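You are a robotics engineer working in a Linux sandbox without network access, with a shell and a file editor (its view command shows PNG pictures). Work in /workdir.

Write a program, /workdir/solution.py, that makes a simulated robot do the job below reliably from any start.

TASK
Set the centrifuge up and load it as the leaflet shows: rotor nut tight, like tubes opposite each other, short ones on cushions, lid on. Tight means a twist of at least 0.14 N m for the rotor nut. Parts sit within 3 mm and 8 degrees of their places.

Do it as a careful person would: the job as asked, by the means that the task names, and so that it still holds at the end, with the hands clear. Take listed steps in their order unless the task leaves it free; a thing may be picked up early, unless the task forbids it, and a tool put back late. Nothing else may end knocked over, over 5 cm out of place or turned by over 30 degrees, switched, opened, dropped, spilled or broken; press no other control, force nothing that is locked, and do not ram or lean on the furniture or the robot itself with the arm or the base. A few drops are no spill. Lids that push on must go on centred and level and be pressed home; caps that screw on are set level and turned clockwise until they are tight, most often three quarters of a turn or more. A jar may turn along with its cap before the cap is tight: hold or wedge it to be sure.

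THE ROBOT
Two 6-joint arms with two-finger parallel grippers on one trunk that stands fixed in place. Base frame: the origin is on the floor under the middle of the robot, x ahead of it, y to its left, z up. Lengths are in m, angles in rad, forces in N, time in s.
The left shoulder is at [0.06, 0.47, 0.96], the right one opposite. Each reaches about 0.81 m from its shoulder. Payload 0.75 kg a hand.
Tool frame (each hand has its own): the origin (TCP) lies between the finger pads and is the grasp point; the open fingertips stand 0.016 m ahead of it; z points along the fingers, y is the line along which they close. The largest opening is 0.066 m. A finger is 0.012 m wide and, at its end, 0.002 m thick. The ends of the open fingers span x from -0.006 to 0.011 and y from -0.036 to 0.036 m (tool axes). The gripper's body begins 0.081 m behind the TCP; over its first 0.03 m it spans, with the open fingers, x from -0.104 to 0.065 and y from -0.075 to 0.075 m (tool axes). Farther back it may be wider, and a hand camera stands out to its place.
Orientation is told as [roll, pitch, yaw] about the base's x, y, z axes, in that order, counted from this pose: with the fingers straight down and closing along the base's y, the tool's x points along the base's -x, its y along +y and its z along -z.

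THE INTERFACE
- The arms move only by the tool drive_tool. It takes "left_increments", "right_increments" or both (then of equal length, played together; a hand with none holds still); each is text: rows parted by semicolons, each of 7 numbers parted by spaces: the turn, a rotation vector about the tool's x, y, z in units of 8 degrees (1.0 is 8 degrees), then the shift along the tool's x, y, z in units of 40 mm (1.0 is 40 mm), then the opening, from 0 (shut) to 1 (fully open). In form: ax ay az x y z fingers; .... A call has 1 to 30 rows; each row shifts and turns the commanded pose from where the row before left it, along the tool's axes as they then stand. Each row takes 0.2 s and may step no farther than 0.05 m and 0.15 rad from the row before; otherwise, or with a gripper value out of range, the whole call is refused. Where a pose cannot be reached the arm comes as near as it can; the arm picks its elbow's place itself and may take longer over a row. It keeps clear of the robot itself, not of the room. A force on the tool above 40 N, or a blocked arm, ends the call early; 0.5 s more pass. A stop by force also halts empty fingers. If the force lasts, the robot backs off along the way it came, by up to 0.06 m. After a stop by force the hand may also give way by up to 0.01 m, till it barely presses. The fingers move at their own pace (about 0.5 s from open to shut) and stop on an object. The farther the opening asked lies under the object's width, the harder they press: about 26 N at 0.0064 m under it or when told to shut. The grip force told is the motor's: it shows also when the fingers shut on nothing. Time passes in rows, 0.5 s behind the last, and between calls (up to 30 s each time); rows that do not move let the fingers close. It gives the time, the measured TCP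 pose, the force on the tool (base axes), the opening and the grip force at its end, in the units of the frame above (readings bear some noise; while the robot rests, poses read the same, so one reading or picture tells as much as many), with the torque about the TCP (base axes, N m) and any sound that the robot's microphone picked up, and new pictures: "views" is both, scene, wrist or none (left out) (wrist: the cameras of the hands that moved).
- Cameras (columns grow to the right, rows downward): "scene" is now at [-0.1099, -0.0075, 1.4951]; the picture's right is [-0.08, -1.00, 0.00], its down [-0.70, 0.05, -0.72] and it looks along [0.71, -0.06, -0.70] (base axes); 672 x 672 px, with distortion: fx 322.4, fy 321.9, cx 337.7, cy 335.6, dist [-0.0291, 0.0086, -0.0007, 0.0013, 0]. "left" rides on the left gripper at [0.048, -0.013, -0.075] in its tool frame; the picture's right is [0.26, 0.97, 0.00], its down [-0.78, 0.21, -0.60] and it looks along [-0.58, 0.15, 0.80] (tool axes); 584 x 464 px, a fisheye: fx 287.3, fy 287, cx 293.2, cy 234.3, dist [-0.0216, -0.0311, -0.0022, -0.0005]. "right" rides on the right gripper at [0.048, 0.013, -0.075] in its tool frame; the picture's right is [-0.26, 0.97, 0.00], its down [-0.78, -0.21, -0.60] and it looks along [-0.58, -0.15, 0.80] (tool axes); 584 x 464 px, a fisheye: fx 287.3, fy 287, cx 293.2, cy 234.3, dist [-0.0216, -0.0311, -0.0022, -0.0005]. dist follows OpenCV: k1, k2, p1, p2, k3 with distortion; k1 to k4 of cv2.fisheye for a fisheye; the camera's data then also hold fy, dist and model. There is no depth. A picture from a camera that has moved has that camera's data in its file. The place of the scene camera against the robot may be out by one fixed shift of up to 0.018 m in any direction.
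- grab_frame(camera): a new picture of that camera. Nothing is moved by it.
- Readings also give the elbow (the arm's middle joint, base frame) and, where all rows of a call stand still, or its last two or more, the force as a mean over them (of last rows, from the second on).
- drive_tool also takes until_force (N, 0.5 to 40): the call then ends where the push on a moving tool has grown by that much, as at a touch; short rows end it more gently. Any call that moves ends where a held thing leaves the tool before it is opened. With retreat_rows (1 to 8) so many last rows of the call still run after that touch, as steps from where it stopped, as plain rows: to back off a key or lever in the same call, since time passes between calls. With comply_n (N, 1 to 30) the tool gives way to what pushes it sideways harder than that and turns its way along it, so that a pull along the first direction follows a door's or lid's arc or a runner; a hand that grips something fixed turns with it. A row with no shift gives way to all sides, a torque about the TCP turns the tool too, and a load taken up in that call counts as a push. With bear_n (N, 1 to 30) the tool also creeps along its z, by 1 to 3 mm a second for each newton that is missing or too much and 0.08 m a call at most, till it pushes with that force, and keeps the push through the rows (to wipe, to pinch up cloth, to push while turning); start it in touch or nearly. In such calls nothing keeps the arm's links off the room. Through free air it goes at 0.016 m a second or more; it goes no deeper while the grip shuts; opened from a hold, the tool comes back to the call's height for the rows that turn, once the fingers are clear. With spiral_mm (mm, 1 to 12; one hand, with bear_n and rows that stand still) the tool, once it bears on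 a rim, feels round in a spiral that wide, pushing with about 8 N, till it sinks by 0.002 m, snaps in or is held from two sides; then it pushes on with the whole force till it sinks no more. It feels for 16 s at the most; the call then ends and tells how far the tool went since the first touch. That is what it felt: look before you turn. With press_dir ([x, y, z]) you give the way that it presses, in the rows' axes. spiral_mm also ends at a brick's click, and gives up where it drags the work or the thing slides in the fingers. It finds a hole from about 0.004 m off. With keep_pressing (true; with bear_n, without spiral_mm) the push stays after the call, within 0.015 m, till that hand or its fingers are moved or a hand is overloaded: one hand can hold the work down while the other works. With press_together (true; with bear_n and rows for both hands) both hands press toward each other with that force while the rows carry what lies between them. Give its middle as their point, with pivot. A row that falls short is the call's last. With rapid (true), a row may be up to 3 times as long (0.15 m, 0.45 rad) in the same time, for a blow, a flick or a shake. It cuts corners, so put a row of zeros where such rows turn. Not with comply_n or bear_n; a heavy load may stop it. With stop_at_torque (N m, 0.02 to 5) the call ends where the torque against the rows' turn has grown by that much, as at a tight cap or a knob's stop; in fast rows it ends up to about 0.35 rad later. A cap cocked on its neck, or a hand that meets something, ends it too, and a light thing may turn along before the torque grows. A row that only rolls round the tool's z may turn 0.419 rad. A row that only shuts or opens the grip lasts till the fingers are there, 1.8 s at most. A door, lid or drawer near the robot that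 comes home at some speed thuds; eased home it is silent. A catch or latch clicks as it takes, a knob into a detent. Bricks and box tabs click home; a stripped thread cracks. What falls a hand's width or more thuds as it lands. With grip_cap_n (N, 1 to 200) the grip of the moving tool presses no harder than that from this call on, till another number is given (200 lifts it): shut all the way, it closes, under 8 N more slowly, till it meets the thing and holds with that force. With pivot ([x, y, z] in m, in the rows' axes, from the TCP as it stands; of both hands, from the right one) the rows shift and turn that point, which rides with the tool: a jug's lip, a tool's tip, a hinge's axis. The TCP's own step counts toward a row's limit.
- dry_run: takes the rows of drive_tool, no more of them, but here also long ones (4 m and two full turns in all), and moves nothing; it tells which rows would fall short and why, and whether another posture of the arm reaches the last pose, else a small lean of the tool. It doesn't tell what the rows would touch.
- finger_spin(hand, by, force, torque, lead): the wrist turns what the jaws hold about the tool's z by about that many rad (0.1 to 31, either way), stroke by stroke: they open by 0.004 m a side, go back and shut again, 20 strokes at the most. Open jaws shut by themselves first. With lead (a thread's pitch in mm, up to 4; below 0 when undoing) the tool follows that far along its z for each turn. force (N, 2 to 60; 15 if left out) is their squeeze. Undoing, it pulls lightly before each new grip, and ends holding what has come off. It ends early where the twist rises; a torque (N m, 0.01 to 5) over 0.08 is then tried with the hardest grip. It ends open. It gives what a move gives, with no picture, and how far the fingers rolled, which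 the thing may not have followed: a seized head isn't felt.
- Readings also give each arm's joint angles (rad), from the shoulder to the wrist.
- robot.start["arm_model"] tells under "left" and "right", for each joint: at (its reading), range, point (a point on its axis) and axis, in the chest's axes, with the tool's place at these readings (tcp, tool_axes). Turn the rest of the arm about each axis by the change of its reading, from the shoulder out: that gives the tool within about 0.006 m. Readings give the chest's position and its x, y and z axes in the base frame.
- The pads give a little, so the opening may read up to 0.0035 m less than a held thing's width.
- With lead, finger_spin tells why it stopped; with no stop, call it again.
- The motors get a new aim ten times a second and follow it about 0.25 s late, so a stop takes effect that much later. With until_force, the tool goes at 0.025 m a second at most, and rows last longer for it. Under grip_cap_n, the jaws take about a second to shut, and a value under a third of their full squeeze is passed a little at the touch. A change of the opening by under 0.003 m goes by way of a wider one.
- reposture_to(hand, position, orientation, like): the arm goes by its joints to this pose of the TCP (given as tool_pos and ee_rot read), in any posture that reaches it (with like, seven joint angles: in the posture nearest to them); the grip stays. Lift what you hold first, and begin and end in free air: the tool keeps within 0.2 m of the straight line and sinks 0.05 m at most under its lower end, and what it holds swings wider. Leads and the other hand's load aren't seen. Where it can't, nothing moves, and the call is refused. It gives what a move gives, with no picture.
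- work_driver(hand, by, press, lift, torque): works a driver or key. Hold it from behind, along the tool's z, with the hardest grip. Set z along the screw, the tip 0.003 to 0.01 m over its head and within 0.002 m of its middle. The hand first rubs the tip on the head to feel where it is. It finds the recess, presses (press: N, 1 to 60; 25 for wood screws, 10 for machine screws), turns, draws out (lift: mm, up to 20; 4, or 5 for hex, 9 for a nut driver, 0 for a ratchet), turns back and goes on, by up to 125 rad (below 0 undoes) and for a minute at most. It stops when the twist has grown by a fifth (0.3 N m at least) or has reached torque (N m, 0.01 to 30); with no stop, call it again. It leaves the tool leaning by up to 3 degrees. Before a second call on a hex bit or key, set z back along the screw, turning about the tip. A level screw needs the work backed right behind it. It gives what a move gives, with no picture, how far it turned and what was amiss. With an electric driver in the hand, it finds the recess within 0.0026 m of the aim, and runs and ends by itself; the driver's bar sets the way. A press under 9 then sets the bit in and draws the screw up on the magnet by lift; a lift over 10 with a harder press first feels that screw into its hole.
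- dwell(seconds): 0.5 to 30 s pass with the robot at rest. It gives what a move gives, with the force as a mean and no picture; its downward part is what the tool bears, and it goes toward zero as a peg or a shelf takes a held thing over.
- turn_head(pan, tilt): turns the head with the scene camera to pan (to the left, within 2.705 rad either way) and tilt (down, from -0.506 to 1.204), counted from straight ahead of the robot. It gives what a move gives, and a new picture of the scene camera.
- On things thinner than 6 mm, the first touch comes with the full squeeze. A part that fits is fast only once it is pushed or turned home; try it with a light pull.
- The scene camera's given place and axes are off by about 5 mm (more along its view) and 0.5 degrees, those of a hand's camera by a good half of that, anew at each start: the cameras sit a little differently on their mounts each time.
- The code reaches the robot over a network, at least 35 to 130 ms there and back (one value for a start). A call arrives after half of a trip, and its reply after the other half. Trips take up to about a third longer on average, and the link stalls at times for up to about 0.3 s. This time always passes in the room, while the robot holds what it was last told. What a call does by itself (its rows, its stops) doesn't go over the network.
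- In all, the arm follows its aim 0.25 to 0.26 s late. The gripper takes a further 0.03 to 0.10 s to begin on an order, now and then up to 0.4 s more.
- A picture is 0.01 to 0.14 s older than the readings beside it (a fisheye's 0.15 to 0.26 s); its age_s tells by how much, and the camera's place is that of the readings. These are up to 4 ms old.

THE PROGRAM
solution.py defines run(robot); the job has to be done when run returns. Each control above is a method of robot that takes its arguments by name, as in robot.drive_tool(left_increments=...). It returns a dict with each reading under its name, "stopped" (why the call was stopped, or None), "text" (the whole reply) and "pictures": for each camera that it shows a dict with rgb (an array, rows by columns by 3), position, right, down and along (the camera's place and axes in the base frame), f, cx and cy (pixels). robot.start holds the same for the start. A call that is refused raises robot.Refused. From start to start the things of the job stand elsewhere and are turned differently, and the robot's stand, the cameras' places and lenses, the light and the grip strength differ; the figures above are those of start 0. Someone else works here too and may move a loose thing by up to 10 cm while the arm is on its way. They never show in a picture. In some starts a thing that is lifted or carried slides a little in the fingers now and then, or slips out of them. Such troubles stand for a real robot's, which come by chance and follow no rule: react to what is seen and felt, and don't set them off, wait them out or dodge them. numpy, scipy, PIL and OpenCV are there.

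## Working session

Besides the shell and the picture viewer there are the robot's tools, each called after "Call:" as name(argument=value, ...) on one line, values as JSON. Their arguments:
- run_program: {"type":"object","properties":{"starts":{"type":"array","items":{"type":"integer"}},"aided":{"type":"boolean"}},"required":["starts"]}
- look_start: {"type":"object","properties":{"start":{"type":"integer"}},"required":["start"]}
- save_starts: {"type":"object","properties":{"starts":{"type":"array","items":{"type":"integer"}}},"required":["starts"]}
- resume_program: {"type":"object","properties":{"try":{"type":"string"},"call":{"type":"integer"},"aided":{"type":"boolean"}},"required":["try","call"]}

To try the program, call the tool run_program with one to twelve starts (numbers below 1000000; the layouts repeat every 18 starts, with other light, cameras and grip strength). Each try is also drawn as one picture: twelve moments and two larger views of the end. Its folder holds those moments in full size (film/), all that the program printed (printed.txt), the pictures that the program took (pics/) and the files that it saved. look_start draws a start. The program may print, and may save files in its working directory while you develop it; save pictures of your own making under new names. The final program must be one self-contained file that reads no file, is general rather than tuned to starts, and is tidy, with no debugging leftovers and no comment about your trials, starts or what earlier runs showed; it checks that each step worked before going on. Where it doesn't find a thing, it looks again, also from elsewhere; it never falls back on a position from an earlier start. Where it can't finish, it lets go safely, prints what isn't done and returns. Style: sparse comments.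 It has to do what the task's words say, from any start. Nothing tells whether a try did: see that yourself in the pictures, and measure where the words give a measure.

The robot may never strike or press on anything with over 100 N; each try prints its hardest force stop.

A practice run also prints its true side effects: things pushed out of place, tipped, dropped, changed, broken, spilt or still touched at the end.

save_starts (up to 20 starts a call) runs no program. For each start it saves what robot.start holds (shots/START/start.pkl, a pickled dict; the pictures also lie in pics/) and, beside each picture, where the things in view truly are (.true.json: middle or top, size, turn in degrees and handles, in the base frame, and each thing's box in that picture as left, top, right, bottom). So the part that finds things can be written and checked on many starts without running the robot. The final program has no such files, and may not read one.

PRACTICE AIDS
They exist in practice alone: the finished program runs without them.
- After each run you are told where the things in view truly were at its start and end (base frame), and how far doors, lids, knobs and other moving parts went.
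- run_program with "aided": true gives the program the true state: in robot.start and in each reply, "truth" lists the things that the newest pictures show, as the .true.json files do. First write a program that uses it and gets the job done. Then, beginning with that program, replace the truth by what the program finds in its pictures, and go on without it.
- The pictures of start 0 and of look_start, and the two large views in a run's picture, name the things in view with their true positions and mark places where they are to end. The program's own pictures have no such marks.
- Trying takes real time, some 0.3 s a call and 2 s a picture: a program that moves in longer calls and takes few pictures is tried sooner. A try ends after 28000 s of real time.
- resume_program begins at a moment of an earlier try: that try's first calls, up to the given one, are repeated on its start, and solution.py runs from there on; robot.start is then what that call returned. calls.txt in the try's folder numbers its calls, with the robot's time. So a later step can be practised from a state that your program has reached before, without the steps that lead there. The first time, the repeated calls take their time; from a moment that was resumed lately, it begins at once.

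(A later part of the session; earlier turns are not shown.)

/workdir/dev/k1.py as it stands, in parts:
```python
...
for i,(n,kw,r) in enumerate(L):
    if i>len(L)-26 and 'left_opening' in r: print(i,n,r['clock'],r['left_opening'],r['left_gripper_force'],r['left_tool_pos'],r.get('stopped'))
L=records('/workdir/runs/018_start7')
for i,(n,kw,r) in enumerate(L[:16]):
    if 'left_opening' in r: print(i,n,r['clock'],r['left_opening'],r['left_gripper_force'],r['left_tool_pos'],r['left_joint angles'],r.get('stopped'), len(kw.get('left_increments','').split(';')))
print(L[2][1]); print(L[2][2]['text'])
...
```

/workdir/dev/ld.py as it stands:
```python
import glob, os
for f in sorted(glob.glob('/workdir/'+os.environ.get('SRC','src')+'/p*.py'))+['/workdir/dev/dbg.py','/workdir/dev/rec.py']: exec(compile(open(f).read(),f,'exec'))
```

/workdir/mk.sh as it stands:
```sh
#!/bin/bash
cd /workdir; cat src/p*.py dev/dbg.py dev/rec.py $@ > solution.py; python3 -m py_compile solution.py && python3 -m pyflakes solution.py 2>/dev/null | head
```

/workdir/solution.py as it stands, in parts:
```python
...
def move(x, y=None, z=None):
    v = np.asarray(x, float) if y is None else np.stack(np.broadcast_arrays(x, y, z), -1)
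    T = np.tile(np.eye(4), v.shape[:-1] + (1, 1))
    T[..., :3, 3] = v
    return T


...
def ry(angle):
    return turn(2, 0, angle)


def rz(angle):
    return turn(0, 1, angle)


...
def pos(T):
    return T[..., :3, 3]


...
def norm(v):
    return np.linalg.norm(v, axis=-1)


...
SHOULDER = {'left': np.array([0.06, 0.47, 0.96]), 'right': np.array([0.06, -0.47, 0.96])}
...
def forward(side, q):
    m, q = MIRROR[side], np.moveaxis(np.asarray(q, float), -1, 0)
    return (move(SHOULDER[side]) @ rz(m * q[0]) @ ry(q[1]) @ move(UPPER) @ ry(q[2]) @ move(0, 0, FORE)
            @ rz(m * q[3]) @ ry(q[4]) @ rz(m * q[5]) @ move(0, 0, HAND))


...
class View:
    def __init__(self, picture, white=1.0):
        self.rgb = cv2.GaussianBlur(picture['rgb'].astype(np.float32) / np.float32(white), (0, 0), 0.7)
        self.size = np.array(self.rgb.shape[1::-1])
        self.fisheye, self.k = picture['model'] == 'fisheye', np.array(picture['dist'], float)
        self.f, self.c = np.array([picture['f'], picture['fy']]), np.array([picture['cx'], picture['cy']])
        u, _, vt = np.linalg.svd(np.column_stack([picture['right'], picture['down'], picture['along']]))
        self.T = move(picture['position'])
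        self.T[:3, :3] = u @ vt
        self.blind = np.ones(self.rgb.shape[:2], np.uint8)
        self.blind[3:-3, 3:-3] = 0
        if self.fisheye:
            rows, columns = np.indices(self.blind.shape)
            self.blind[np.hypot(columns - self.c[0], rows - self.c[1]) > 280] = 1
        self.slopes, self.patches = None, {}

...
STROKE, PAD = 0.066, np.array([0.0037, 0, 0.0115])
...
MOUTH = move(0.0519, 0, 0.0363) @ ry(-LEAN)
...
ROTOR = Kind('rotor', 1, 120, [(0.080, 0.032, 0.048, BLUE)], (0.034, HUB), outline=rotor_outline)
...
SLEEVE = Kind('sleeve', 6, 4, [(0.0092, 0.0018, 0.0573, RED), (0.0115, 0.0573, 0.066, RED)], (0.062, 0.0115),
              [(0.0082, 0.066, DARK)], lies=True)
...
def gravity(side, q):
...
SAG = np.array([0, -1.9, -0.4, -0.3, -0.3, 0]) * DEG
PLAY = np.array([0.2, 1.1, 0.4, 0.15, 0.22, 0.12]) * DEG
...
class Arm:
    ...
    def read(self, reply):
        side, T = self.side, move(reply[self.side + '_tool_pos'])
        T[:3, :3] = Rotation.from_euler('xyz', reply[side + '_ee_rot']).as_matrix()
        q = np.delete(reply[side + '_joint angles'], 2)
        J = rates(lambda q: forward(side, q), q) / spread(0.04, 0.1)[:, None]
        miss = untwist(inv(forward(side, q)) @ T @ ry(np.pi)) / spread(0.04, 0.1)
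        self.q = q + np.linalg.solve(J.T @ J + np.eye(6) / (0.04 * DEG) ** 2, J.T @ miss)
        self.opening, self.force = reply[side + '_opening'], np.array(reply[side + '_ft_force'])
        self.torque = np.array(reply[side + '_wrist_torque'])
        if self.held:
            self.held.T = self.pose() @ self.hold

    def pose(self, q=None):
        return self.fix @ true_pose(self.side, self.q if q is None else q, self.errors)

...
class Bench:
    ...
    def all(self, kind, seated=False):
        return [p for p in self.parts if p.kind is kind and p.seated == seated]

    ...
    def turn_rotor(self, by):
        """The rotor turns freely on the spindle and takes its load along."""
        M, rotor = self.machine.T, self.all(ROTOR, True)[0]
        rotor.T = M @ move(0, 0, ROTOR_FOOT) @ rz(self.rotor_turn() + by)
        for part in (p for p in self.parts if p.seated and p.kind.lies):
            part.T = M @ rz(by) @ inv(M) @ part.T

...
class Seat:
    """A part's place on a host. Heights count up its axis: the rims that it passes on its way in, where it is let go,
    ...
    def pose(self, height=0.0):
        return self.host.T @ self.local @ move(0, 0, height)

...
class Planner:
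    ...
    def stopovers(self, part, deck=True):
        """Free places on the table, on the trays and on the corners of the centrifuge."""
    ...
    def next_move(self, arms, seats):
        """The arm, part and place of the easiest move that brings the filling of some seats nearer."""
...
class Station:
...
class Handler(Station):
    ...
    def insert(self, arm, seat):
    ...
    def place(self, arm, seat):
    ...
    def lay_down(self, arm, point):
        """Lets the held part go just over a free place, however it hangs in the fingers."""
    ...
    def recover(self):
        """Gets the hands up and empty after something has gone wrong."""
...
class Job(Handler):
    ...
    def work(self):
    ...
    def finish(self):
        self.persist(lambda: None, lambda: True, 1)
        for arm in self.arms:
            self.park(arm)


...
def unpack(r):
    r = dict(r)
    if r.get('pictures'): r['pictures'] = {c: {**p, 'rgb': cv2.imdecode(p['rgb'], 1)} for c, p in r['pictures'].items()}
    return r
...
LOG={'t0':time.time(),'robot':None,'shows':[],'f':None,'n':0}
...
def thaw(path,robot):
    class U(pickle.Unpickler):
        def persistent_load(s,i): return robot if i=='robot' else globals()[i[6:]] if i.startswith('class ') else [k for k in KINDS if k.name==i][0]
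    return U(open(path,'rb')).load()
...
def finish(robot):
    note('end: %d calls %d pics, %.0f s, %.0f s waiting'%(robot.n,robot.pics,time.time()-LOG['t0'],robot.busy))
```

```bash
cd /workdir && cat src/p9_job.py dev/dbg.py dev/rec.py lg.sh; cat dev/resume.txt
```

```text
# ---------------------------------------------------------------- the job

class Job(Handler):
    def slide(self, by):
        """Shifts the empty centrifuge along x with the shut fingers of both hands in its bowl."""
        bench, way, starts = self.bench, np.array([np.sign(by), 0, 0]), []
        spindle, reach = pos(bench.machine.T), abs(by) + 0.009
        turn, tilt, roll = np.array(list(itertools.product(TURNS, np.arange(5, 35, 5) * DEG, TURNS))).T
        for arm in self.arms:
            side, P = np.array([0, -MIRROR[arm.side], 0]), hand_points(arm.side, 0)
            T = move(spindle + (LEDGE - 0.024) * UP + 0.03 * way + 0.05 * side) @ aim(turn, tilt) @ rz(roll) @ move(-PAD)
            across = ((carry(T, P) - spindle) @ side).min(1)
            extra = (strain(arm.joints(move((reach + 0.035) * way) @ T)) + 20 * (axis(T) @ way - 0.2) ** 2 + tilt
                     + 300 * np.maximum(0.03 - across, 0))
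            cost = self.planner.cost(arm, [T], 0, extra=extra)
            T, free = T[cost.argmin()], np.arange(0, 0.06, MM)[:, None] * way
            touch = move(free[np.argmax(bench.gap(carry(move(free) @ T, P)).min(1) < 0)]) @ T
            note('slide', arm.side, round(cost.min(), 1), six(T), arm.joints(T).round(2))  #D
            arm.fix, self.watcher = np.eye(4), None
            self.travel(arm, arm.joints(move(0.09 * UP) @ T), 0)
            starts.append((arm, T, touch))
        for arm, T, touch in starts:
            arm.glide(T, touch)

        def gone():
            return np.mean([(pos(arm.pose()) - pos(touch)) @ way for arm, _, touch in starts])

        def push(arm, touch, ahead):
            above = arm.pose()[2, 3] - touch[2, 3]
            rise = np.clip(0.5 * MM * (arm.force[2] - 5), -above, 2 * MM)
            note('   push', round(gone() / MM), round(above / MM), arm.force)  #D
            return arm.nudge(move(ahead * way + (above + rise) * UP) @ touch, 0.6)

        for _ in range(50):
            ahead = min(gone() + 0.008, reach + 0.002)
            if gone() > reach or any(push(arm, touch, ahead) for arm, _, touch in starts):
                break
        shift = gone() * way
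        for arm, T, _ in starts:
            arm.slacken()
        for arm, T, _ in starts:
            arm.glide(move(shift) @ T, move(shift + 0.09 * UP) @ T)
        self.relocate(self.nearest(spindle), move(shift - 0.007 * way) @ bench.machine.T)

    def clear_away(self, part):
        def step():
            cost, *best = self.planner.relay(self.arms, part, deck=False)
            if cost > HOPELESS:
                raise Trouble('no hand can get at the %s' % part.kind.name)
            self.bring(*best)

        there = part.middle()
        self.persist(step, lambda: part not in self.bench.parts or norm(part.middle() - there) > 0.02, 4)

    def make_room(self):
        """Draws the centrifuge forward off parts that are shut in behind it, and leaves it near its place."""
        machine, needs = self.bench.machine, self.planner.room_needed(self.arms)
        origin, need = pos(machine.T), max(needs.values(), default=0)
        if need:
            self.slide(-need)
        if need > 0.04:
            for part in needs:
                self.clear_away(part)
        self.persist(lambda: self.slide(origin[0] - 0.015 - machine.T[0, 3]), lambda: norm(pos(machine.T) - origin) < 0.044, 3)

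    def tighten(self, nut, rotor):
        """Runs the nut down the stud, stroke by stroke, till it takes well over the twist that is asked for."""
        spindle = pos(self.bench.machine.T)
        arm, grip_point = self.nearest(spindle), move(PAD)
        x, y, _ = spindle - SHOULDER[arm.side]
        width, level = 2 * NUT.grip_radius, rotor.T[2, 3] + HUB_TOP + 0.0125

        def pads(angle, rise=0.0):
            return move(*spindle[:2], level + rise) @ aim(np.arctan2(y, x) + angle, 25 * DEG)

        def swing(angles, speed, rise=0.0):
            arm.follow(arm.joints(pads(angles, rise) @ inv(grip_point)), speed)

        def resistance():
            return -(arm.torque @ axis(arm.pose())) / np.cos(25 * DEG)

        def state(tag):  #D
            T = inv(pads(0)) @ arm.pose() @ grip_point  #D
            note(tag, ((pos(arm.pose() @ grip_point) - pos(pads(0))) / MM).round(1), '%.1f' % (wrap(heading(arm.pose()) - heading(pads(0))) / DEG), arm.force, arm.torque, '%.2f' % resistance(), '%.1f' % (arm.opening / MM))  #D

        arc = np.arange(70, -71, -10) * DEG
        arc = arc[self.planner.cost(arm, [pads(arc) @ inv(grip_point)], width + GAPE, [nut]) < EASY - 2]
        note('arc', arm.side, (arc / DEG).round())  #D
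        self.watch(arm.twin, arm.joints(pads(arc) @ inv(grip_point)))
        self.travel(arm, arm.joints(pads(arc[len(arc) // 2], 0.06) @ inv(grip_point)), width + GAPE)
        arm.glide(pads(arc[len(arc) // 2], 0.03) @ inv(grip_point))
        self.sight(arm)
        arm.glide(pads(arc[0], 0.03) @ inv(grip_point))
        free = []
        for _ in range(60):
            arm.settle(pads(arc[0]) @ inv(grip_point), spread(4, 1.5))
            arm.jaws(width - 0.0047)
            state('gripped')  #D
            if arm.opening < width - 0.004:
                raise Trouble('the fingers missed the rotor nut')
            swing(arc[1:], 1.5)
            state('turned')  #D
            free.append(resistance())
            drift = norm((pos(arm.pose() @ grip_point) - spindle)[:2])
            arm.jaws(width + GAPE)
            if free[-1] > np.median(free) + 0.12 or drift > 3.5 * MM or len(free) % 10 == 0:
                middle = len(arc) // 3
                swing(arc[:middle - 1 if middle else None:-1][1:], 2, 0.004)
                arm.settle(pads(arc[middle]) @ inv(grip_point), spread(4, 1))
                arm.jaws(0)
                for angle in arc[middle] - np.arange(1, 9) * 3 * DEG:
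                    swing(np.array([angle]), 1)
                    state('proof')  #D
                    if resistance() > min(np.median(free), 0.1) + 0.22:
                        arm.slacken()
                        arm.jaws(width + GAPE)
                        self.lift(arm, 0.025 * UP)
                        return arm
                arm.jaws(width + GAPE)
                swing(arc[middle + 2::-1], 2, 0.004)
            else:
                swing(arc[-2::-1], 2, 0.004)
        raise Trouble('the rotor nut did not get tight')

    def fasten(self, nut, rotor):
        views = self.sight(self.tighten(nut, rotor))
        home = rotor.T @ move(0, 0, HUB_TOP)
        T, matched = fit(views, NUT.outline, search(views, NUT.outline, home, grid(0, 0, 0, 0, 0, steps(0.01, MM))), spread(1, 1))
        for v in views: show('nut', v, NUT.outline, T)  #D
        note('nut %.2f' % matched, six(inv(home) @ T))  #D
        nut.T = home @ move(0, 0, pos(inv(home) @ T)[2])
        snapshot(self)  #D

    def press(self, lid):
        """Presses the lid home by its knob."""
        knob = carry(lid.T, [0, 0, LID.length])
        arm = self.nearest(knob)
        x, y, _ = knob - SHOULDER[arm.side]
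        T = move(knob) @ aim(np.arctan2(y, x), 20 * DEG) @ move(-0.0037, 0, -0.016)
        self.travel(arm, arm.joints(move(0, 0, 0.04) @ T), 0)
        self.sight(arm)
        arm.glide(move(0, 0, 0.01) @ T)
        arm.settle(move(0, 0, 0.002) @ T, spread(3, 1.5))
        arm.bear(-UP, 12)
        note('pressed', six(inv(T) @ arm.pose()), arm.force)  #D
        self.lift(arm, 0.03 * UP)
        return arm

    def work(self):
        bench, machine, hub = self.bench, self.bench.machine, ROTOR_FOOT
        self.task = 'finding the things'
        if not bench.parts:  #D
            self.survey()
            self.seats = {}  #D
            snapshot(self)  #D
        def memo(key, seats): return self.__dict__.setdefault('seats', {}).setdefault(key, seats)  #D
        if 'room' not in self.__dict__.setdefault('seats', {}):  #D
            self.make_room()
            self.seats['room'] = 1  #D
            snapshot(self)  #D
        self.task = 'the damper ring'
        self.fill(memo('ring', [Seat(RING, machine, move(0, 0, BASE_TOP), (STUD_TOP - BASE_TOP, SHAFT_TOP - BASE_TOP), 0.002, 0.02)]))
        self.task = 'the rotor'
        rotor, = self.fill(memo('rotor', [Seat(ROTOR, machine, move(0, 0, hub) @ rz(ROTOR_TURN), (STUD_TOP - hub, SHAFT_TOP - hub), 0.002, 0.025)]))
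        self.task = 'the rotor nut'
        nut, = self.fill(memo('nut', [Seat(NUT, rotor, move(0, 0, HUB_TOP + 0.0072), (0.009,), -0.003, 0.0045)]))
        self.persist(lambda: self.fasten(nut, rotor), lambda: pos(inv(rotor.T) @ nut.T)[2] < HUB_TOP + 0.003, 3)
        self.task = 'the sleeves'
        sleeves = self.fill(memo('sleeves', [Seat(SLEEVE, rotor, rz(k * 60 * DEG) @ MOUTH @ move(0, 0, -0.058), (0.058,), 0.008, 0.03, 0.058)
                             for k in range(6)]))
        self.task = 'the cushions'
        self.fill(memo('cushions', [Seat(CUSHION, sleeve, move(0, 0, 0.002), (0.064,), 0.055, 0.059, 0.064) for sleeve in sleeves[::3]]))
        self.task = 'the tubes'
        self.fill(memo('tubes', [Seat(kind, sleeve, move(0, 0, 0.085 - kind.length), (kind.length - 0.019,), 0.008, kind.length - 0.044, kind.length - 0.019)
                   for kind, sleeve in zip([GREEN_TUBE, YELLOW_TUBE, PURPLE_TUBE] * 2, sleeves)]))
        self.task = 'the lid'
        lid, = self.fill(memo('lid', [Seat(LID, machine, move(0, 0, LEDGE), (DECK - LEDGE,), -0.004, 0.0025)]))
        self.inspect(self.press(lid), self.seats['lid'][0], lid)

    def finish(self):
        self.persist(lambda: None, lambda: True, 1)
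        for arm in self.arms:
            self.park(arm)


def run(robot):
    robot = Recorder(robot)  #D
    job = restore(robot) or Job(robot)  #D
    try:
        job.work()
        job.finish()
    except Trouble as trouble:
        print('Not done:', job.task, trouble)
        note('NOT DONE', job.task, trouble)  #D
    except Done: pass  #D
    except Exception:  #D
        import traceback; note(traceback.format_exc()); raise  #D
    finally:  #D
        finish(robot)  #D
import pickle, json, glob, os, sys, time
np.set_printoptions(linewidth=200, suppress=True, precision=2)
def draw(view, Es=(), c=None, h=None, sc=2, gain=1.0, blind=False, text='', flip=True):
    im=np.clip(255*(view.rgb[...,::-1]/255.)**(1/gain),0,255).astype(np.uint8)
    if blind: im[view.blind>0]=im[view.blind>0]//2+np.array([0,40,0],np.uint8)
    if c is None: x0=y0=0; W,H=view.size
    else: x0,y0,W,H=c[0]-h,c[1]-h,2*h,2*h
    M=np.array([[sc,0,-x0*sc+(sc-1)/2],[0,sc,-y0*sc+(sc-1)/2]],float)
    im=cv2.warpAffine(im,M,(int(W*sc),int(H*sc)),flags=cv2.INTER_CUBIC)
    for i,E in enumerate(Es):
        for q in view.project(np.atleast_2d(E)[:,:3]):
            if np.all(abs(q)<3000): cv2.circle(im,tuple((M@[q[0],q[1],1]*16).astype(int)),14,[(0,255,0),(0,255,255),(255,255,0),(255,0,255)][i%4],-1,cv2.LINE_AA,4)
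    if flip and view.fisheye: im=im[::-1,::-1].copy()
    if text: cv2.putText(im,text,(4,16),0,0.5,(0,255,255),1)
    return im
def tile(ims,cols,out='/workdir/v/a.png'):
    ims=list(ims); H=max(i.shape[0] for i in ims); W=max(i.shape[1] for i in ims)
    ims=[cv2.copyMakeBorder(i,0,H-i.shape[0],0,W-i.shape[1],0) for i in ims]
    while len(ims)%cols: ims.append(np.zeros_like(ims[0]))
    cv2.imwrite(out,np.vstack([np.hstack(ims[i:i+cols]) for i in range(0,len(ims),cols)]))
def six(T): v=untwist(T); return np.r_[v[:3]/DEG,v[3:]/MM].round(1)
def truth(s): return json.load(open(f'/workdir/shots/{s}/pics/000_scene.true.json'))['things']
def true_machine(s):
    c=[t for t in truth(s) if t['name']=='centrifuge'][0]
    return move(*c['centre'][:2],TABLE)@rz(np.radians(c['yaw']+90))@move(0.025,0,0)
NAMES={'damper ring':'RING','rotor':'ROTOR','tube sleeve':'SLEEVE','tube cushion':'CUSHION','short green-capped tube':'GREEN_TUBE','purple-capped tube':'PURPLE_TUBE','yellow-capped tube':'YELLOW_TUBE'}
def true_parts(things):
    out=[]
    for t in things:
        k=globals().get(NAMES.get(t['name'],'LID' if 'lid' in t['name'] else 'NUT' if 'nut' in t['name'] else '-'))
        if k: out.append((k,move(*t['centre'][:2],t['foot_top_z'][0])@rz(np.radians(t['yaw'])),t))
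    return out
def all_true(lists):
    out=[]
    for things in lists:
        for k,T,t in true_parts(things or []):
            if not any(k is k2 and norm(pos(T)-pos(T2))<0.004 for k2,T2,_ in out): out.append((k,T,t))
    return out

LIMIT = 4200
class Recorder:
    """Passes calls on to the robot and keeps the replies."""
    def __init__(s, robot):
        s.robot, s.Refused, s.start, s.n, s.t0 = robot, robot.Refused, robot.start, 0, time.time()
        s.f = open('calls.pkl', 'wb'); s.keep('start', {}, robot.start); s.truth = robot.start.get('truth'); s.pics = 0; s.busy = 0
    def keep(s, name, kw, r):
        r = {k: v for k, v in r.items() if k not in SHOULDER and k != 'scene'}
        if r.get('pictures'): r['pictures'] = {c: {**p, 'rgb': cv2.imencode('.png', p['rgb'])[1]} for c, p in r['pictures'].items()}
        pickle.dump((name, kw, r), s.f); s.f.flush()
    def __getattr__(s, name):
        def call(**kw):
            if time.time() - s.t0 > LIMIT: raise Done('time')
            t = time.time(); r = getattr(s.robot, name)(**kw); s.busy += time.time() - t; s.n += 1; s.keep(name, kw, r)
            if r.get('pictures'): s.truth = r.get('truth'); s.pics += 1
            return r
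        return call
def records(folder):
    out = []
    with open(folder + '/calls.pkl', 'rb') as f:
        while True:
            try: out.append(pickle.load(f))
            except EOFError: return out
def unpack(r):
    r = dict(r)
    if r.get('pictures'): r['pictures'] = {c: {**p, 'rgb': cv2.imdecode(p['rgb'], 1)} for c, p in r['pictures'].items()}
    return r
class Done(BaseException): pass
class Replayer:
    def __init__(s, folder, n=0):
        s.log = records(folder); s.n = n; s.start = unpack(s.log[n][2]); s.Refused = KeyError; s.truth = s.start.get('truth'); s.t0 = time.time(); s.pics = 0; s.busy = 0
    def __getattr__(s, name):
        def call(**kw):
            s.n += 1
            if s.n >= len(s.log) or s.log[s.n][0] != name: raise Done((s.n, name))
            r = unpack(s.log[s.n][2])
            if r.get('pictures'): s.truth = r.get('truth')
            return r
        return call
LOG={'t0':time.time(),'robot':None,'shows':[],'f':None,'n':0}
def note(*a):
    r=LOG['robot']
    if LOG['f'] is None: LOG['f']=open('log.txt','w') if r is not None and not isinstance(r,Replayer) else sys.stdout
    print('%3d %4d'%(r.n if r else 0,time.time()-LOG['t0']),*a,file=LOG['f'],flush=True)
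def show(tag,view,shape,T):
    r=LOG['robot']; E=view.outline(shape,T)
    if not len(E): return
    uv=view.project(E[:,:3]); c=(uv.min(0)+uv.max(0))/2; h=int(max(45,np.ptp(uv,axis=0).max()/2+15))
    os.makedirs('show',exist_ok=True); LOG['n']+=1
    cv2.imwrite('show/%04d_%03d_%s.jpg'%(r.n,LOG['n'],tag),draw(view,[E],c=c.astype(int),h=h,sc=190/h,text='%d %s'%(r.n,tag),gain=1.3))
class _P(pickle.Pickler):
    def persistent_id(s,o):
        if isinstance(o,Kind): return o.name
        if isinstance(o,(Recorder,Replayer)): return 'robot'
        if isinstance(o,type) and o.__name__ in ('Job','Arm','Bench','Planner','Part','Seat','Stopover'): return 'class '+o.__name__
def snapshot(job):
    r=LOG['robot']; os.makedirs('snap',exist_ok=True)
    with open('snap/%04d.pkl'%r.n,'wb') as f: _P(f).dump(job)
    note('snapshot',round(time.time()-LOG['t0']))
def thaw(path,robot):
    class U(pickle.Unpickler):
        def persistent_load(s,i): return robot if i=='robot' else globals()[i[6:]] if i.startswith('class ') else [k for k in KINDS if k.name==i][0]
    return U(open(path,'rb')).load()
def restore(robot):
    LOG['robot']=robot; LOG['t0']=time.time()
    if robot.start['clock']<1: return None
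    path=open('/workdir/dev/resume.txt').read().strip(); robot.n=int(os.path.basename(path)[:-4])
    job=thaw(path,robot); job.arms[0].twin,job.arms[1].twin=job.arms[::-1]; job.__dict__.setdefault('watcher',None); job.bench.__dict__.setdefault('missed',[])
    for a in job.arms:
        if a.side+'_tool_pos' in robot.start: a.read(robot.start)
        a.__dict__.setdefault('bias',np.zeros(6)); a.reposture(a.q)
    return job
def finish(robot):
    note('end: %d calls %d pics, %.0f s, %.0f s waiting'%(robot.n,robot.pics,time.time()-LOG['t0'],robot.busy))
#!/bin/bash
d=${1:-$(ls -d /workdir/runs/[0-9]* | tail -1 | xargs basename)}; grep -v '^\(left\|right\|chest\|head\)' /workdir/runs/$d/log.txt | cut -c1-${W:-200}
/workdir/runs/025_start6/snap/0058.pkl
```

```bash
cd /workdir && tail -15 src/p7_see.py; head -12 src/p8_job.py; ./mk.sh; ls runs | tail -12; df -h /workdir | tail -1; free -m
```

```text
            if abs(goal - arm.q).max() > 0.15 or self.watcher is not arm:
                arm.fix = np.eye(4)
                self.travel(arm, goal, STROKE)
            self.watcher = arm
            return
        note('no watcher')  #D
        self.watcher = None
        self.park(arm)

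    def sight(self, arm, own=None):
        """Pictures of the bowl from a working hand and from the watching one, each set right by the centrifuge."""
        views = [own or arm.look()] + ([arm.twin.look()] if self.watcher is arm.twin else [])
        for rotor in self.bench.all(ROTOR, True):
            self.track(rotor, views)
        return [view if view.arm is arm else view.without(arm.hulls()) for view in views if self.anchor(view, self.bench.landmark)]


# ---------------------------------------------------------------- picking and placing

def gripped(kind, hold):
    """A part's pose in the hand once the pads have squared it between them."""
    point, direction = carry(hold, [0, 0, kind.grip_height]) * [1, 0, 1], unit(axis(hold) * [1, 0, 1])
    T = twist([*np.cross(axis(hold), direction), 0, 0, 0]) @ hold
    return move(point - carry(T, [0, 0, kind.grip_height])) @ T


class Handler(Station):
021_start9
022_start15
023_start15
024_start15
025_start4
025_start6
026_start4
027_start4
028_start6
029_start20
029_start24
029_start25
/dev/vda        252G  4.0G   78G   5% /
               total        used        free      shared  buff/cache   available
Mem:            3987         347        3300          13         566        3639
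Swap:              0           0           0
```

```bash
cd /workdir && python3 -m pyflakes --version; cat dev/rp.py; cat dev/st.py; ls runs/029_start20/snap | tr '\n' ' '; grep -n "snapshot\|^.\{9\}place" runs/029_start20/log.txt | head -40
```

```text
exec(open('/workdir/dev/ld.py').read())
def replay(run,snap):
    r=Replayer('/workdir/runs/'+run,snap); LOG['robot']=r; job=thaw('/workdir/runs/%s/snap/%04d.pkl'%(run,snap),r); return job
show=lambda *a:0
snapshot=lambda *a:0
import sys,glob,re
for run in sorted(glob.glob('/workdir/runs/'+sys.argv[1]+'*')):
    out=[];cur=None
    for l in open(run+'/log.txt'):
        w=l.split()
        if len(w)<3 or not w[0].isdigit(): continue
        n,t,tag=int(w[0]),int(w[1]),w[2]
        if tag=='options': cur=dict(n=n,t=t,k=w[3][:3],b=0,tilt='',w='',arm='',tr=[]); out.append(cur)
        if cur is None: continue
        if tag=='far': cur['arm']='L' if 'left' in l else 'R'
        if tag=='grip': 
            v=[float(x) for x in re.findall(r'-?\d+\.?\d*',l.split('[')[1])]
            from scipy.spatial.transform import Rotation as Ro; import numpy as np
            z=Ro.from_rotvec(np.radians(v[:3])).as_matrix()[:,2]; cur['tilt']=round(np.degrees(np.arctan2(-z[0],-z[2])))
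        if tag=='no': cur['w']='nw'
        if tag=='blocked': cur['b']+=1
        if tag=='TROUBLE': cur['tr'].append(''.join(x[0] for x in w[5:]))
    print(run[-11:],' '.join('%s%s@%d/%s%s%s%s'%(c['k'],c['arm'],c['n'],c['tilt'],c['w'],'*'*c['b'],'!'+','.join(c['tr'][:3]) if c['tr'] else '') for c in out))
0056.pkl 0114.pkl 0152.pkl 0194.pkl 0231.pkl 0264.pkl 0372.pkl 0404.pkl 0484.pkl 0729.pkl 0848.pkl 0918.pkl 0964.pkl 0996.pkl 1022.pkl 1059.pkl 1213.pkl 1407.pkl 1500.pkl 1566.pkl 1598.pkl 1627.pkl 32: 56  221 snapshot 222
67: 98  328 place sleeve 0.2 [-0.48  0.62  1.66  0.64  1.38 -2.43]
81:114  355 snapshot 356
111:152  408 snapshot 408
123:164  434 place damper ring 0.0 [ 0.87  0.54  1.43 -0.04  0.83 -0.03]
152:194  480 snapshot 480
163:204  497 place rotor 0.0 [ 0.86  0.72  0.97 -0.02  1.38 -0.29]
189:231  540 snapshot 540
202:242  563 place rotor nut 0.0 [ 0.87  0.72  1.04 -0.05  1.29 -0.  ]
224:264  606 snapshot 607
311:372  999 snapshot 999
321:381 1030 place sleeve 0.0 [ 0.94  0.53  1.38 -0.32  0.86 -0.  ]
343:404 1087 snapshot 1087
353:413 1115 place sleeve 0.1 [ 0.74  0.58  1.3   0.41  1.   -0.56]
436:484 1291 snapshot 1292
446:493 1314 place sleeve 0.1 [0.74 0.81 0.87 0.34 1.52 0.68]
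564:595 1606 place sleeve 0.1 [ 0.2   0.83  1.12 -0.08  0.78  0.14]
588:622 1660 place sleeve 0.1 [ 1.02  0.72  1.05 -0.5   1.34 -1.3 ]
704:729 2019 snapshot 2019
714:738 2040 place sleeve 0.1 [0.74 0.81 0.87 0.33 1.52 0.67]
835:848 2604 snapshot 2604
849:861 2654 place sleeve 0.1 [ 0.96  0.82  0.82 -0.31  1.58 -0.17]
910:918 2926 snapshot 2926
923:930 2959 place sleeve 0.1 [0.82 0.77 0.89 0.08 1.52 0.  ]
958:964 3294 snapshot 3294
969:974 3321 place cushion 0.1 [ 1.    0.78  1.05 -0.57  1.31  1.09]
991:996 3382 snapshot 3383
1019:1022 3457 snapshot 3457
1058:1059 3569 snapshot 3569
1217:1213 4258 snapshot 4259
1433:1407 4902 snapshot 4903
1541:1500 5342 snapshot 5343
1606:1566 5475 snapshot 5475
1641:1598 5571 snapshot 5571
1671:1627 5657 snapshot 5657
python3.13: No module named pyflakes
```

```bash
cd /workdir && cat dev/ld.py; cat > dev/und.py <<'E'
import sys,dis,builtins,types,ast
src=open(sys.argv[1]).read(); code=compile(src,'s','exec'); g={'__name__':'x'}; exec(code,g)
used=set()
def walk(c):
    for i in dis.get_instructions(c):
        if i.opname in('LOAD_GLOBAL','LOAD_NAME','LOAD_ATTR','LOAD_METHOD'): used.add(i.argval)
        if i.opname=='LOAD_GLOBAL' and i.argval not in g and not hasattr(builtins,i.argval): print('undefined',i.argval,c.co_name,i.positions.lineno)
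    for k in c.co_consts:
        if isinstance(k,types.CodeType): walk(k)
walk(code)
if len(sys.argv)>2:
    t=ast.parse(src)
    print('unused',[n for n in g if n not in used and not n.startswith('__')],[n.name for n in ast.walk(t) if isinstance(n,ast.FunctionDef) and n.name not in used])
E
python3 dev/und.py solution.py
cat > dev/smoke.py <<'E'
# perfect kinematics, stale pictures: only to shake out Python errors
exec(open('/workdir/dev/ld.py').read())
import tempfile; os.chdir(tempfile.mkdtemp())
class Fake(Replayer):
    def __init__(s,folder,n):
        super().__init__(folder,n); s.last=[r for _,_,r in s.log[:n+1] if 'left_tool_pos' in r][-1].copy(); s.last.pop('pictures',None)
        s.q={k:np.delete(s.last[k+'_joint angles'],2) for k in SHOULDER}; s.cmd=dict(s.q); s.job=None
        s.shots=[(c,p) for _,_,r in s.log[n:] for c,p in (r.get('pictures') or {}).items()]
    def reply(s):
        s.n+=1; r=dict(s.last,stopped=None,text='')
        for a in s.job.arms:
            k=a.side; q=s.q[k]; T=forward(k,q)@ry(np.pi)
            r.update({k+'_tool_pos':pos(T),k+'_ee_rot':Rotation.from_matrix(T[:3,:3]).as_euler('xyz'),k+'_joint angles':np.insert(q,2,0),k+'_opening':max(a.grip*STROKE,2*s.want.grip_radius-0.002 if s.want else 0)})
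        return r
    def setq(s,k,c):
        s.cmd[k]=c; a=[a for a in s.job.arms if a.side==k][0]; s.q[k]=c-SAG*gravity(k,c)-a.taut*PLAY
    def drive_tool(s,**kw):
        k='left' if 'left_increments' in kw else 'right'; a=[a for a in s.job.arms if a.side==k][0]
        s.setq(k,a.order); return s.reply()
    def reposture_to(s,hand,like,**kw): s.setq(hand,np.delete(like,2)); return s.reply()
    def grab_frame(s,camera):
        s.n+=1; ps=[p for c,p in s.shots if c==camera]
        if camera=='scene': ps=[r['pictures']['scene'] for _,_,r in s.log if 'scene' in (r.get('pictures') or {})]; return unpack({'pictures':{camera:ps[-1]}})
        a=[a for a in s.job.arms if a.side==camera][0]; C=forward(camera,s.q[camera])@a.told_mount
        p=dict(min(ps,key=lambda p:norm(np.array(p['position'])-pos(C))+0.1*norm(np.array(p['right'])-C[:3,0])),position=pos(C),right=C[:3,0],down=C[:3,1],along=C[:3,2])
        return unpack({'pictures':{camera:p}})
run_,snap=sys.argv[1],int(sys.argv[2])
r=Fake('/workdir/runs/'+run_,snap); LOG['robot']=r; job=r.job=thaw('/workdir/runs/%s/snap/%04d.pkl'%(run_,snap),r); r.want=None
snapshot=lambda *a:0
oldpick=Handler.pick
def pick(self,arm,part,seat): r.want=part.kind; return oldpick(self,arm,part,seat)
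Handler.pick=pick
oldfit=fit
def fit(views,shape,T,*a,**k): oldfit(views,shape,T,*a,**k); return T,0.9
olds=search
def search(views,shape,T,tw,*a,**k): olds(views,shape,T,tw[:3],*a,**k); return T
Station.notice=lambda *a:0
for k in ('sleeves','cushions','tubes','lid'): job.seats.pop(k,None)
if len(sys.argv)>3:
    seat=Seat(SLEEVE, job.bench.all(ROTOR,True)[0], MOUTH @ move(0, 0, -0.058), (0.058,), 0.008, 0.03, 0.058)
    arm,part,seat=job.planner.next_move(job.arms,[seat]); job.pick(arm,part,seat); job.bench.turn_rotor(0.1); job.place(arm,seat)
    seat=Seat(SLEEVE, job.bench.all(ROTOR,True)[0], rz(np.pi)@MOUTH @ move(0, 0, -0.058), (0.058,), 0.008, 0.03, 0.058)
    arm,part,seat=job.planner.next_move(job.arms,[seat]); job.pick(arm,part,seat); job.recover()
    job.pick(arm,part,seat); job.lay_down(arm,pos(job.planner.stopovers(part,False)[0].pose())); 
else: job.work(); job.finish()
E
time python3 dev/smoke.py 029_start20 372 > /tmp/smoke.txt 2>&1; grep -v "lower\|settle\|anchor" /tmp/smoke.txt | tail -20 | cut -c1-200; time python3 dev/smoke.py 029_start20 372 x 2>&1 | tail -30 | cut -c1-200
```

```text
import glob, os
for f in sorted(glob.glob('/workdir/'+os.environ.get('SRC','src')+'/p*.py'))+['/workdir/dev/dbg.py','/workdir/dev/rec.py']: exec(compile(open(f).read(),f,'exec'))
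  File "/workdir/src/p8_job.py", line 276, in fill
    self.persist(step, lambda: all(seat.part for seat in seats), 3 * len(seats) + 7)
    ~~~~~~~~~~~~^^^^^^^^^^^^^^^^^^^^^^^^^^^^^^^^^^^^^^^^^^^^^^^^^^^^^^^^^^^^^^^^^^^^
  File "/workdir/src/p8_job.py", line 267, in persist
    raise mishap or Trouble('too many tries')
  File "/workdir/src/p8_job.py", line 261, in persist
    step()
    ~~~~^^
  File "/workdir/src/p8_job.py", line 274, in step
    self.bring(*self.planner.next_move(self.arms, empty))
    ~~~~~~~~~~^^^^^^^^^^^^^^^^^^^^^^^^^^^^^^^^^^^^^^^^^^^
  File "/workdir/src/p8_job.py", line 248, in bring
    self.place(arm, seat)
    ~~~~~~~~~~^^^^^^^^^^^
  File "/workdir/src/p8_job.py", line 180, in place
    self.inspect(arm, seat, part)
    ~~~~~~~~~~~~^^^^^^^^^^^^^^^^^
  File "/workdir/src/p8_job.py", line 195, in inspect
    raise Trouble('the cushion has not gone down its sleeve')
Trouble: the cushion has not gone down its sleeve
404    8   after 0.90 [56, 56] [-0.  0. -0. -0.  0.  0.] [-0.  0.  0.]
404   10 options sleeve [0.55 0.36 0.74] [(np.float64(0.1), 'l', 'sleeve', [0.357, 0.021, 0.778])]
406   11 far sleeve left 0.90 0.13 95 [  0.    0.    0.  550.2 361.7 741.6] [-0.7  0.1 -0. ]
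406   12   grip 0.1 [ -20.9 -158.8    3.7   24.9    0.    69.8] [ 0.24  0.53  1.71 -0.01  0.56 -0.09]
408   13   near 0.90 99 [0. 0. 0.] [  0.    0.    0.  550.2 361.7 741.6]
408   13    settle [ -0.   -0.    0.   -9.6   0.  -26.3] [-1.2  0.2 -2.1]
409   13    settle [ -0.   -0.    0.   -5.5   0.  -15. ] [-1.2  0.2 -2.1]
410   13    settle [-0.  -0.   0.  -1.4  0.  -3.7] [-1.2  0.2 -2.1]
411   13    settle [ 0. -0. -0. -0. -0.  0.] [-1.2  0.2 -2.1]
412   13   shut 21.0 [-0.  0.  0.  0.  0. -0.]
414   13 place sleeve 0.2 [-0.02  0.06  2.4  -0.44  0.89  2.33]
419   14   held 0.90 [80, 80] [-0.  0. -0.  0. -0.  0.] to seat [ -0.   -0.  135.    0.1   0.1  22. ]
419   14    lower [-0. -0.] [ 0.1  0.1 22. ] [-1.2  0.2 -2.1] 0
420   14    lower [-0. -0.] [ 0.1  0.1 15.5] [-1.2  0.2 -2.1] 0
421   14    lower [-0. -0.] [0. 0. 9.] [-1.2  0.2 -2.1] 0
422   14    lower [-0. -0.] [0.  0.  2.5] [-1.2  0.2 -2.1] 0
423   14    lower [-0. -0.] [ 0.   0.  -2.5] [-1.2  0.2 -2.1] 0
424   14    lower [-0. -0.] [ 0.   0.  -7.5] [-1.2  0.2 -2.1] 0
429   15 far sleeve left 0.90 0.00 96 [  0.   0.   0. 290. 540. 740.] [0. 0. 0.]
429   16   grip 0.3 [145.6 -84.  -25.7  24.9   0.   69.8] [-0.02  0.13  2.42 -0.47  0.81  2.38]
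431   16   near 0.90 98 [0. 0. 0.] [  0.   0.   0. 290. 540. 740.]
431   16    settle [  0.    0.    0.   -9.5  -0.1 -26.3] [-1.2  0.2 -2.1]
432   16    settle [  0.    0.   -0.   -5.5  -0.  -15. ] [-1.2  0.2 -2.1]
433   16    settle [ 0.   0.  -0.  -1.4 -0.  -3.8] [-1.2  0.2 -2.1]
434   16    settle [ 0.  0. -0.  0. -0. -0.] [-1.2  0.2 -2.1]
435   16   shut 21.0 [-0. -0.  0. -0.  0.  0.]
438   16    settle [  0.1   0.   -0.    8.5  -0.2 -12.4] [-1.2  0.2 -2.1]
439   16    settle [-0.  -0.   0.   5.   0.1 -7.4] [-1.2  0.2 -2.1]
440   16    settle [-0.  -0.  -0.   1.6  0.1 -2.4] [-1.2  0.2 -2.1]
441   16    settle [-0.  -0.  -0.  -0.   0.1  0. ] [-1.2  0.2 -2.1]
real	2m18.095s
user	2m57.582s
sys	0m9.045s

real	0m18.821s
user	0m23.260s
sys	0m1.868s
```

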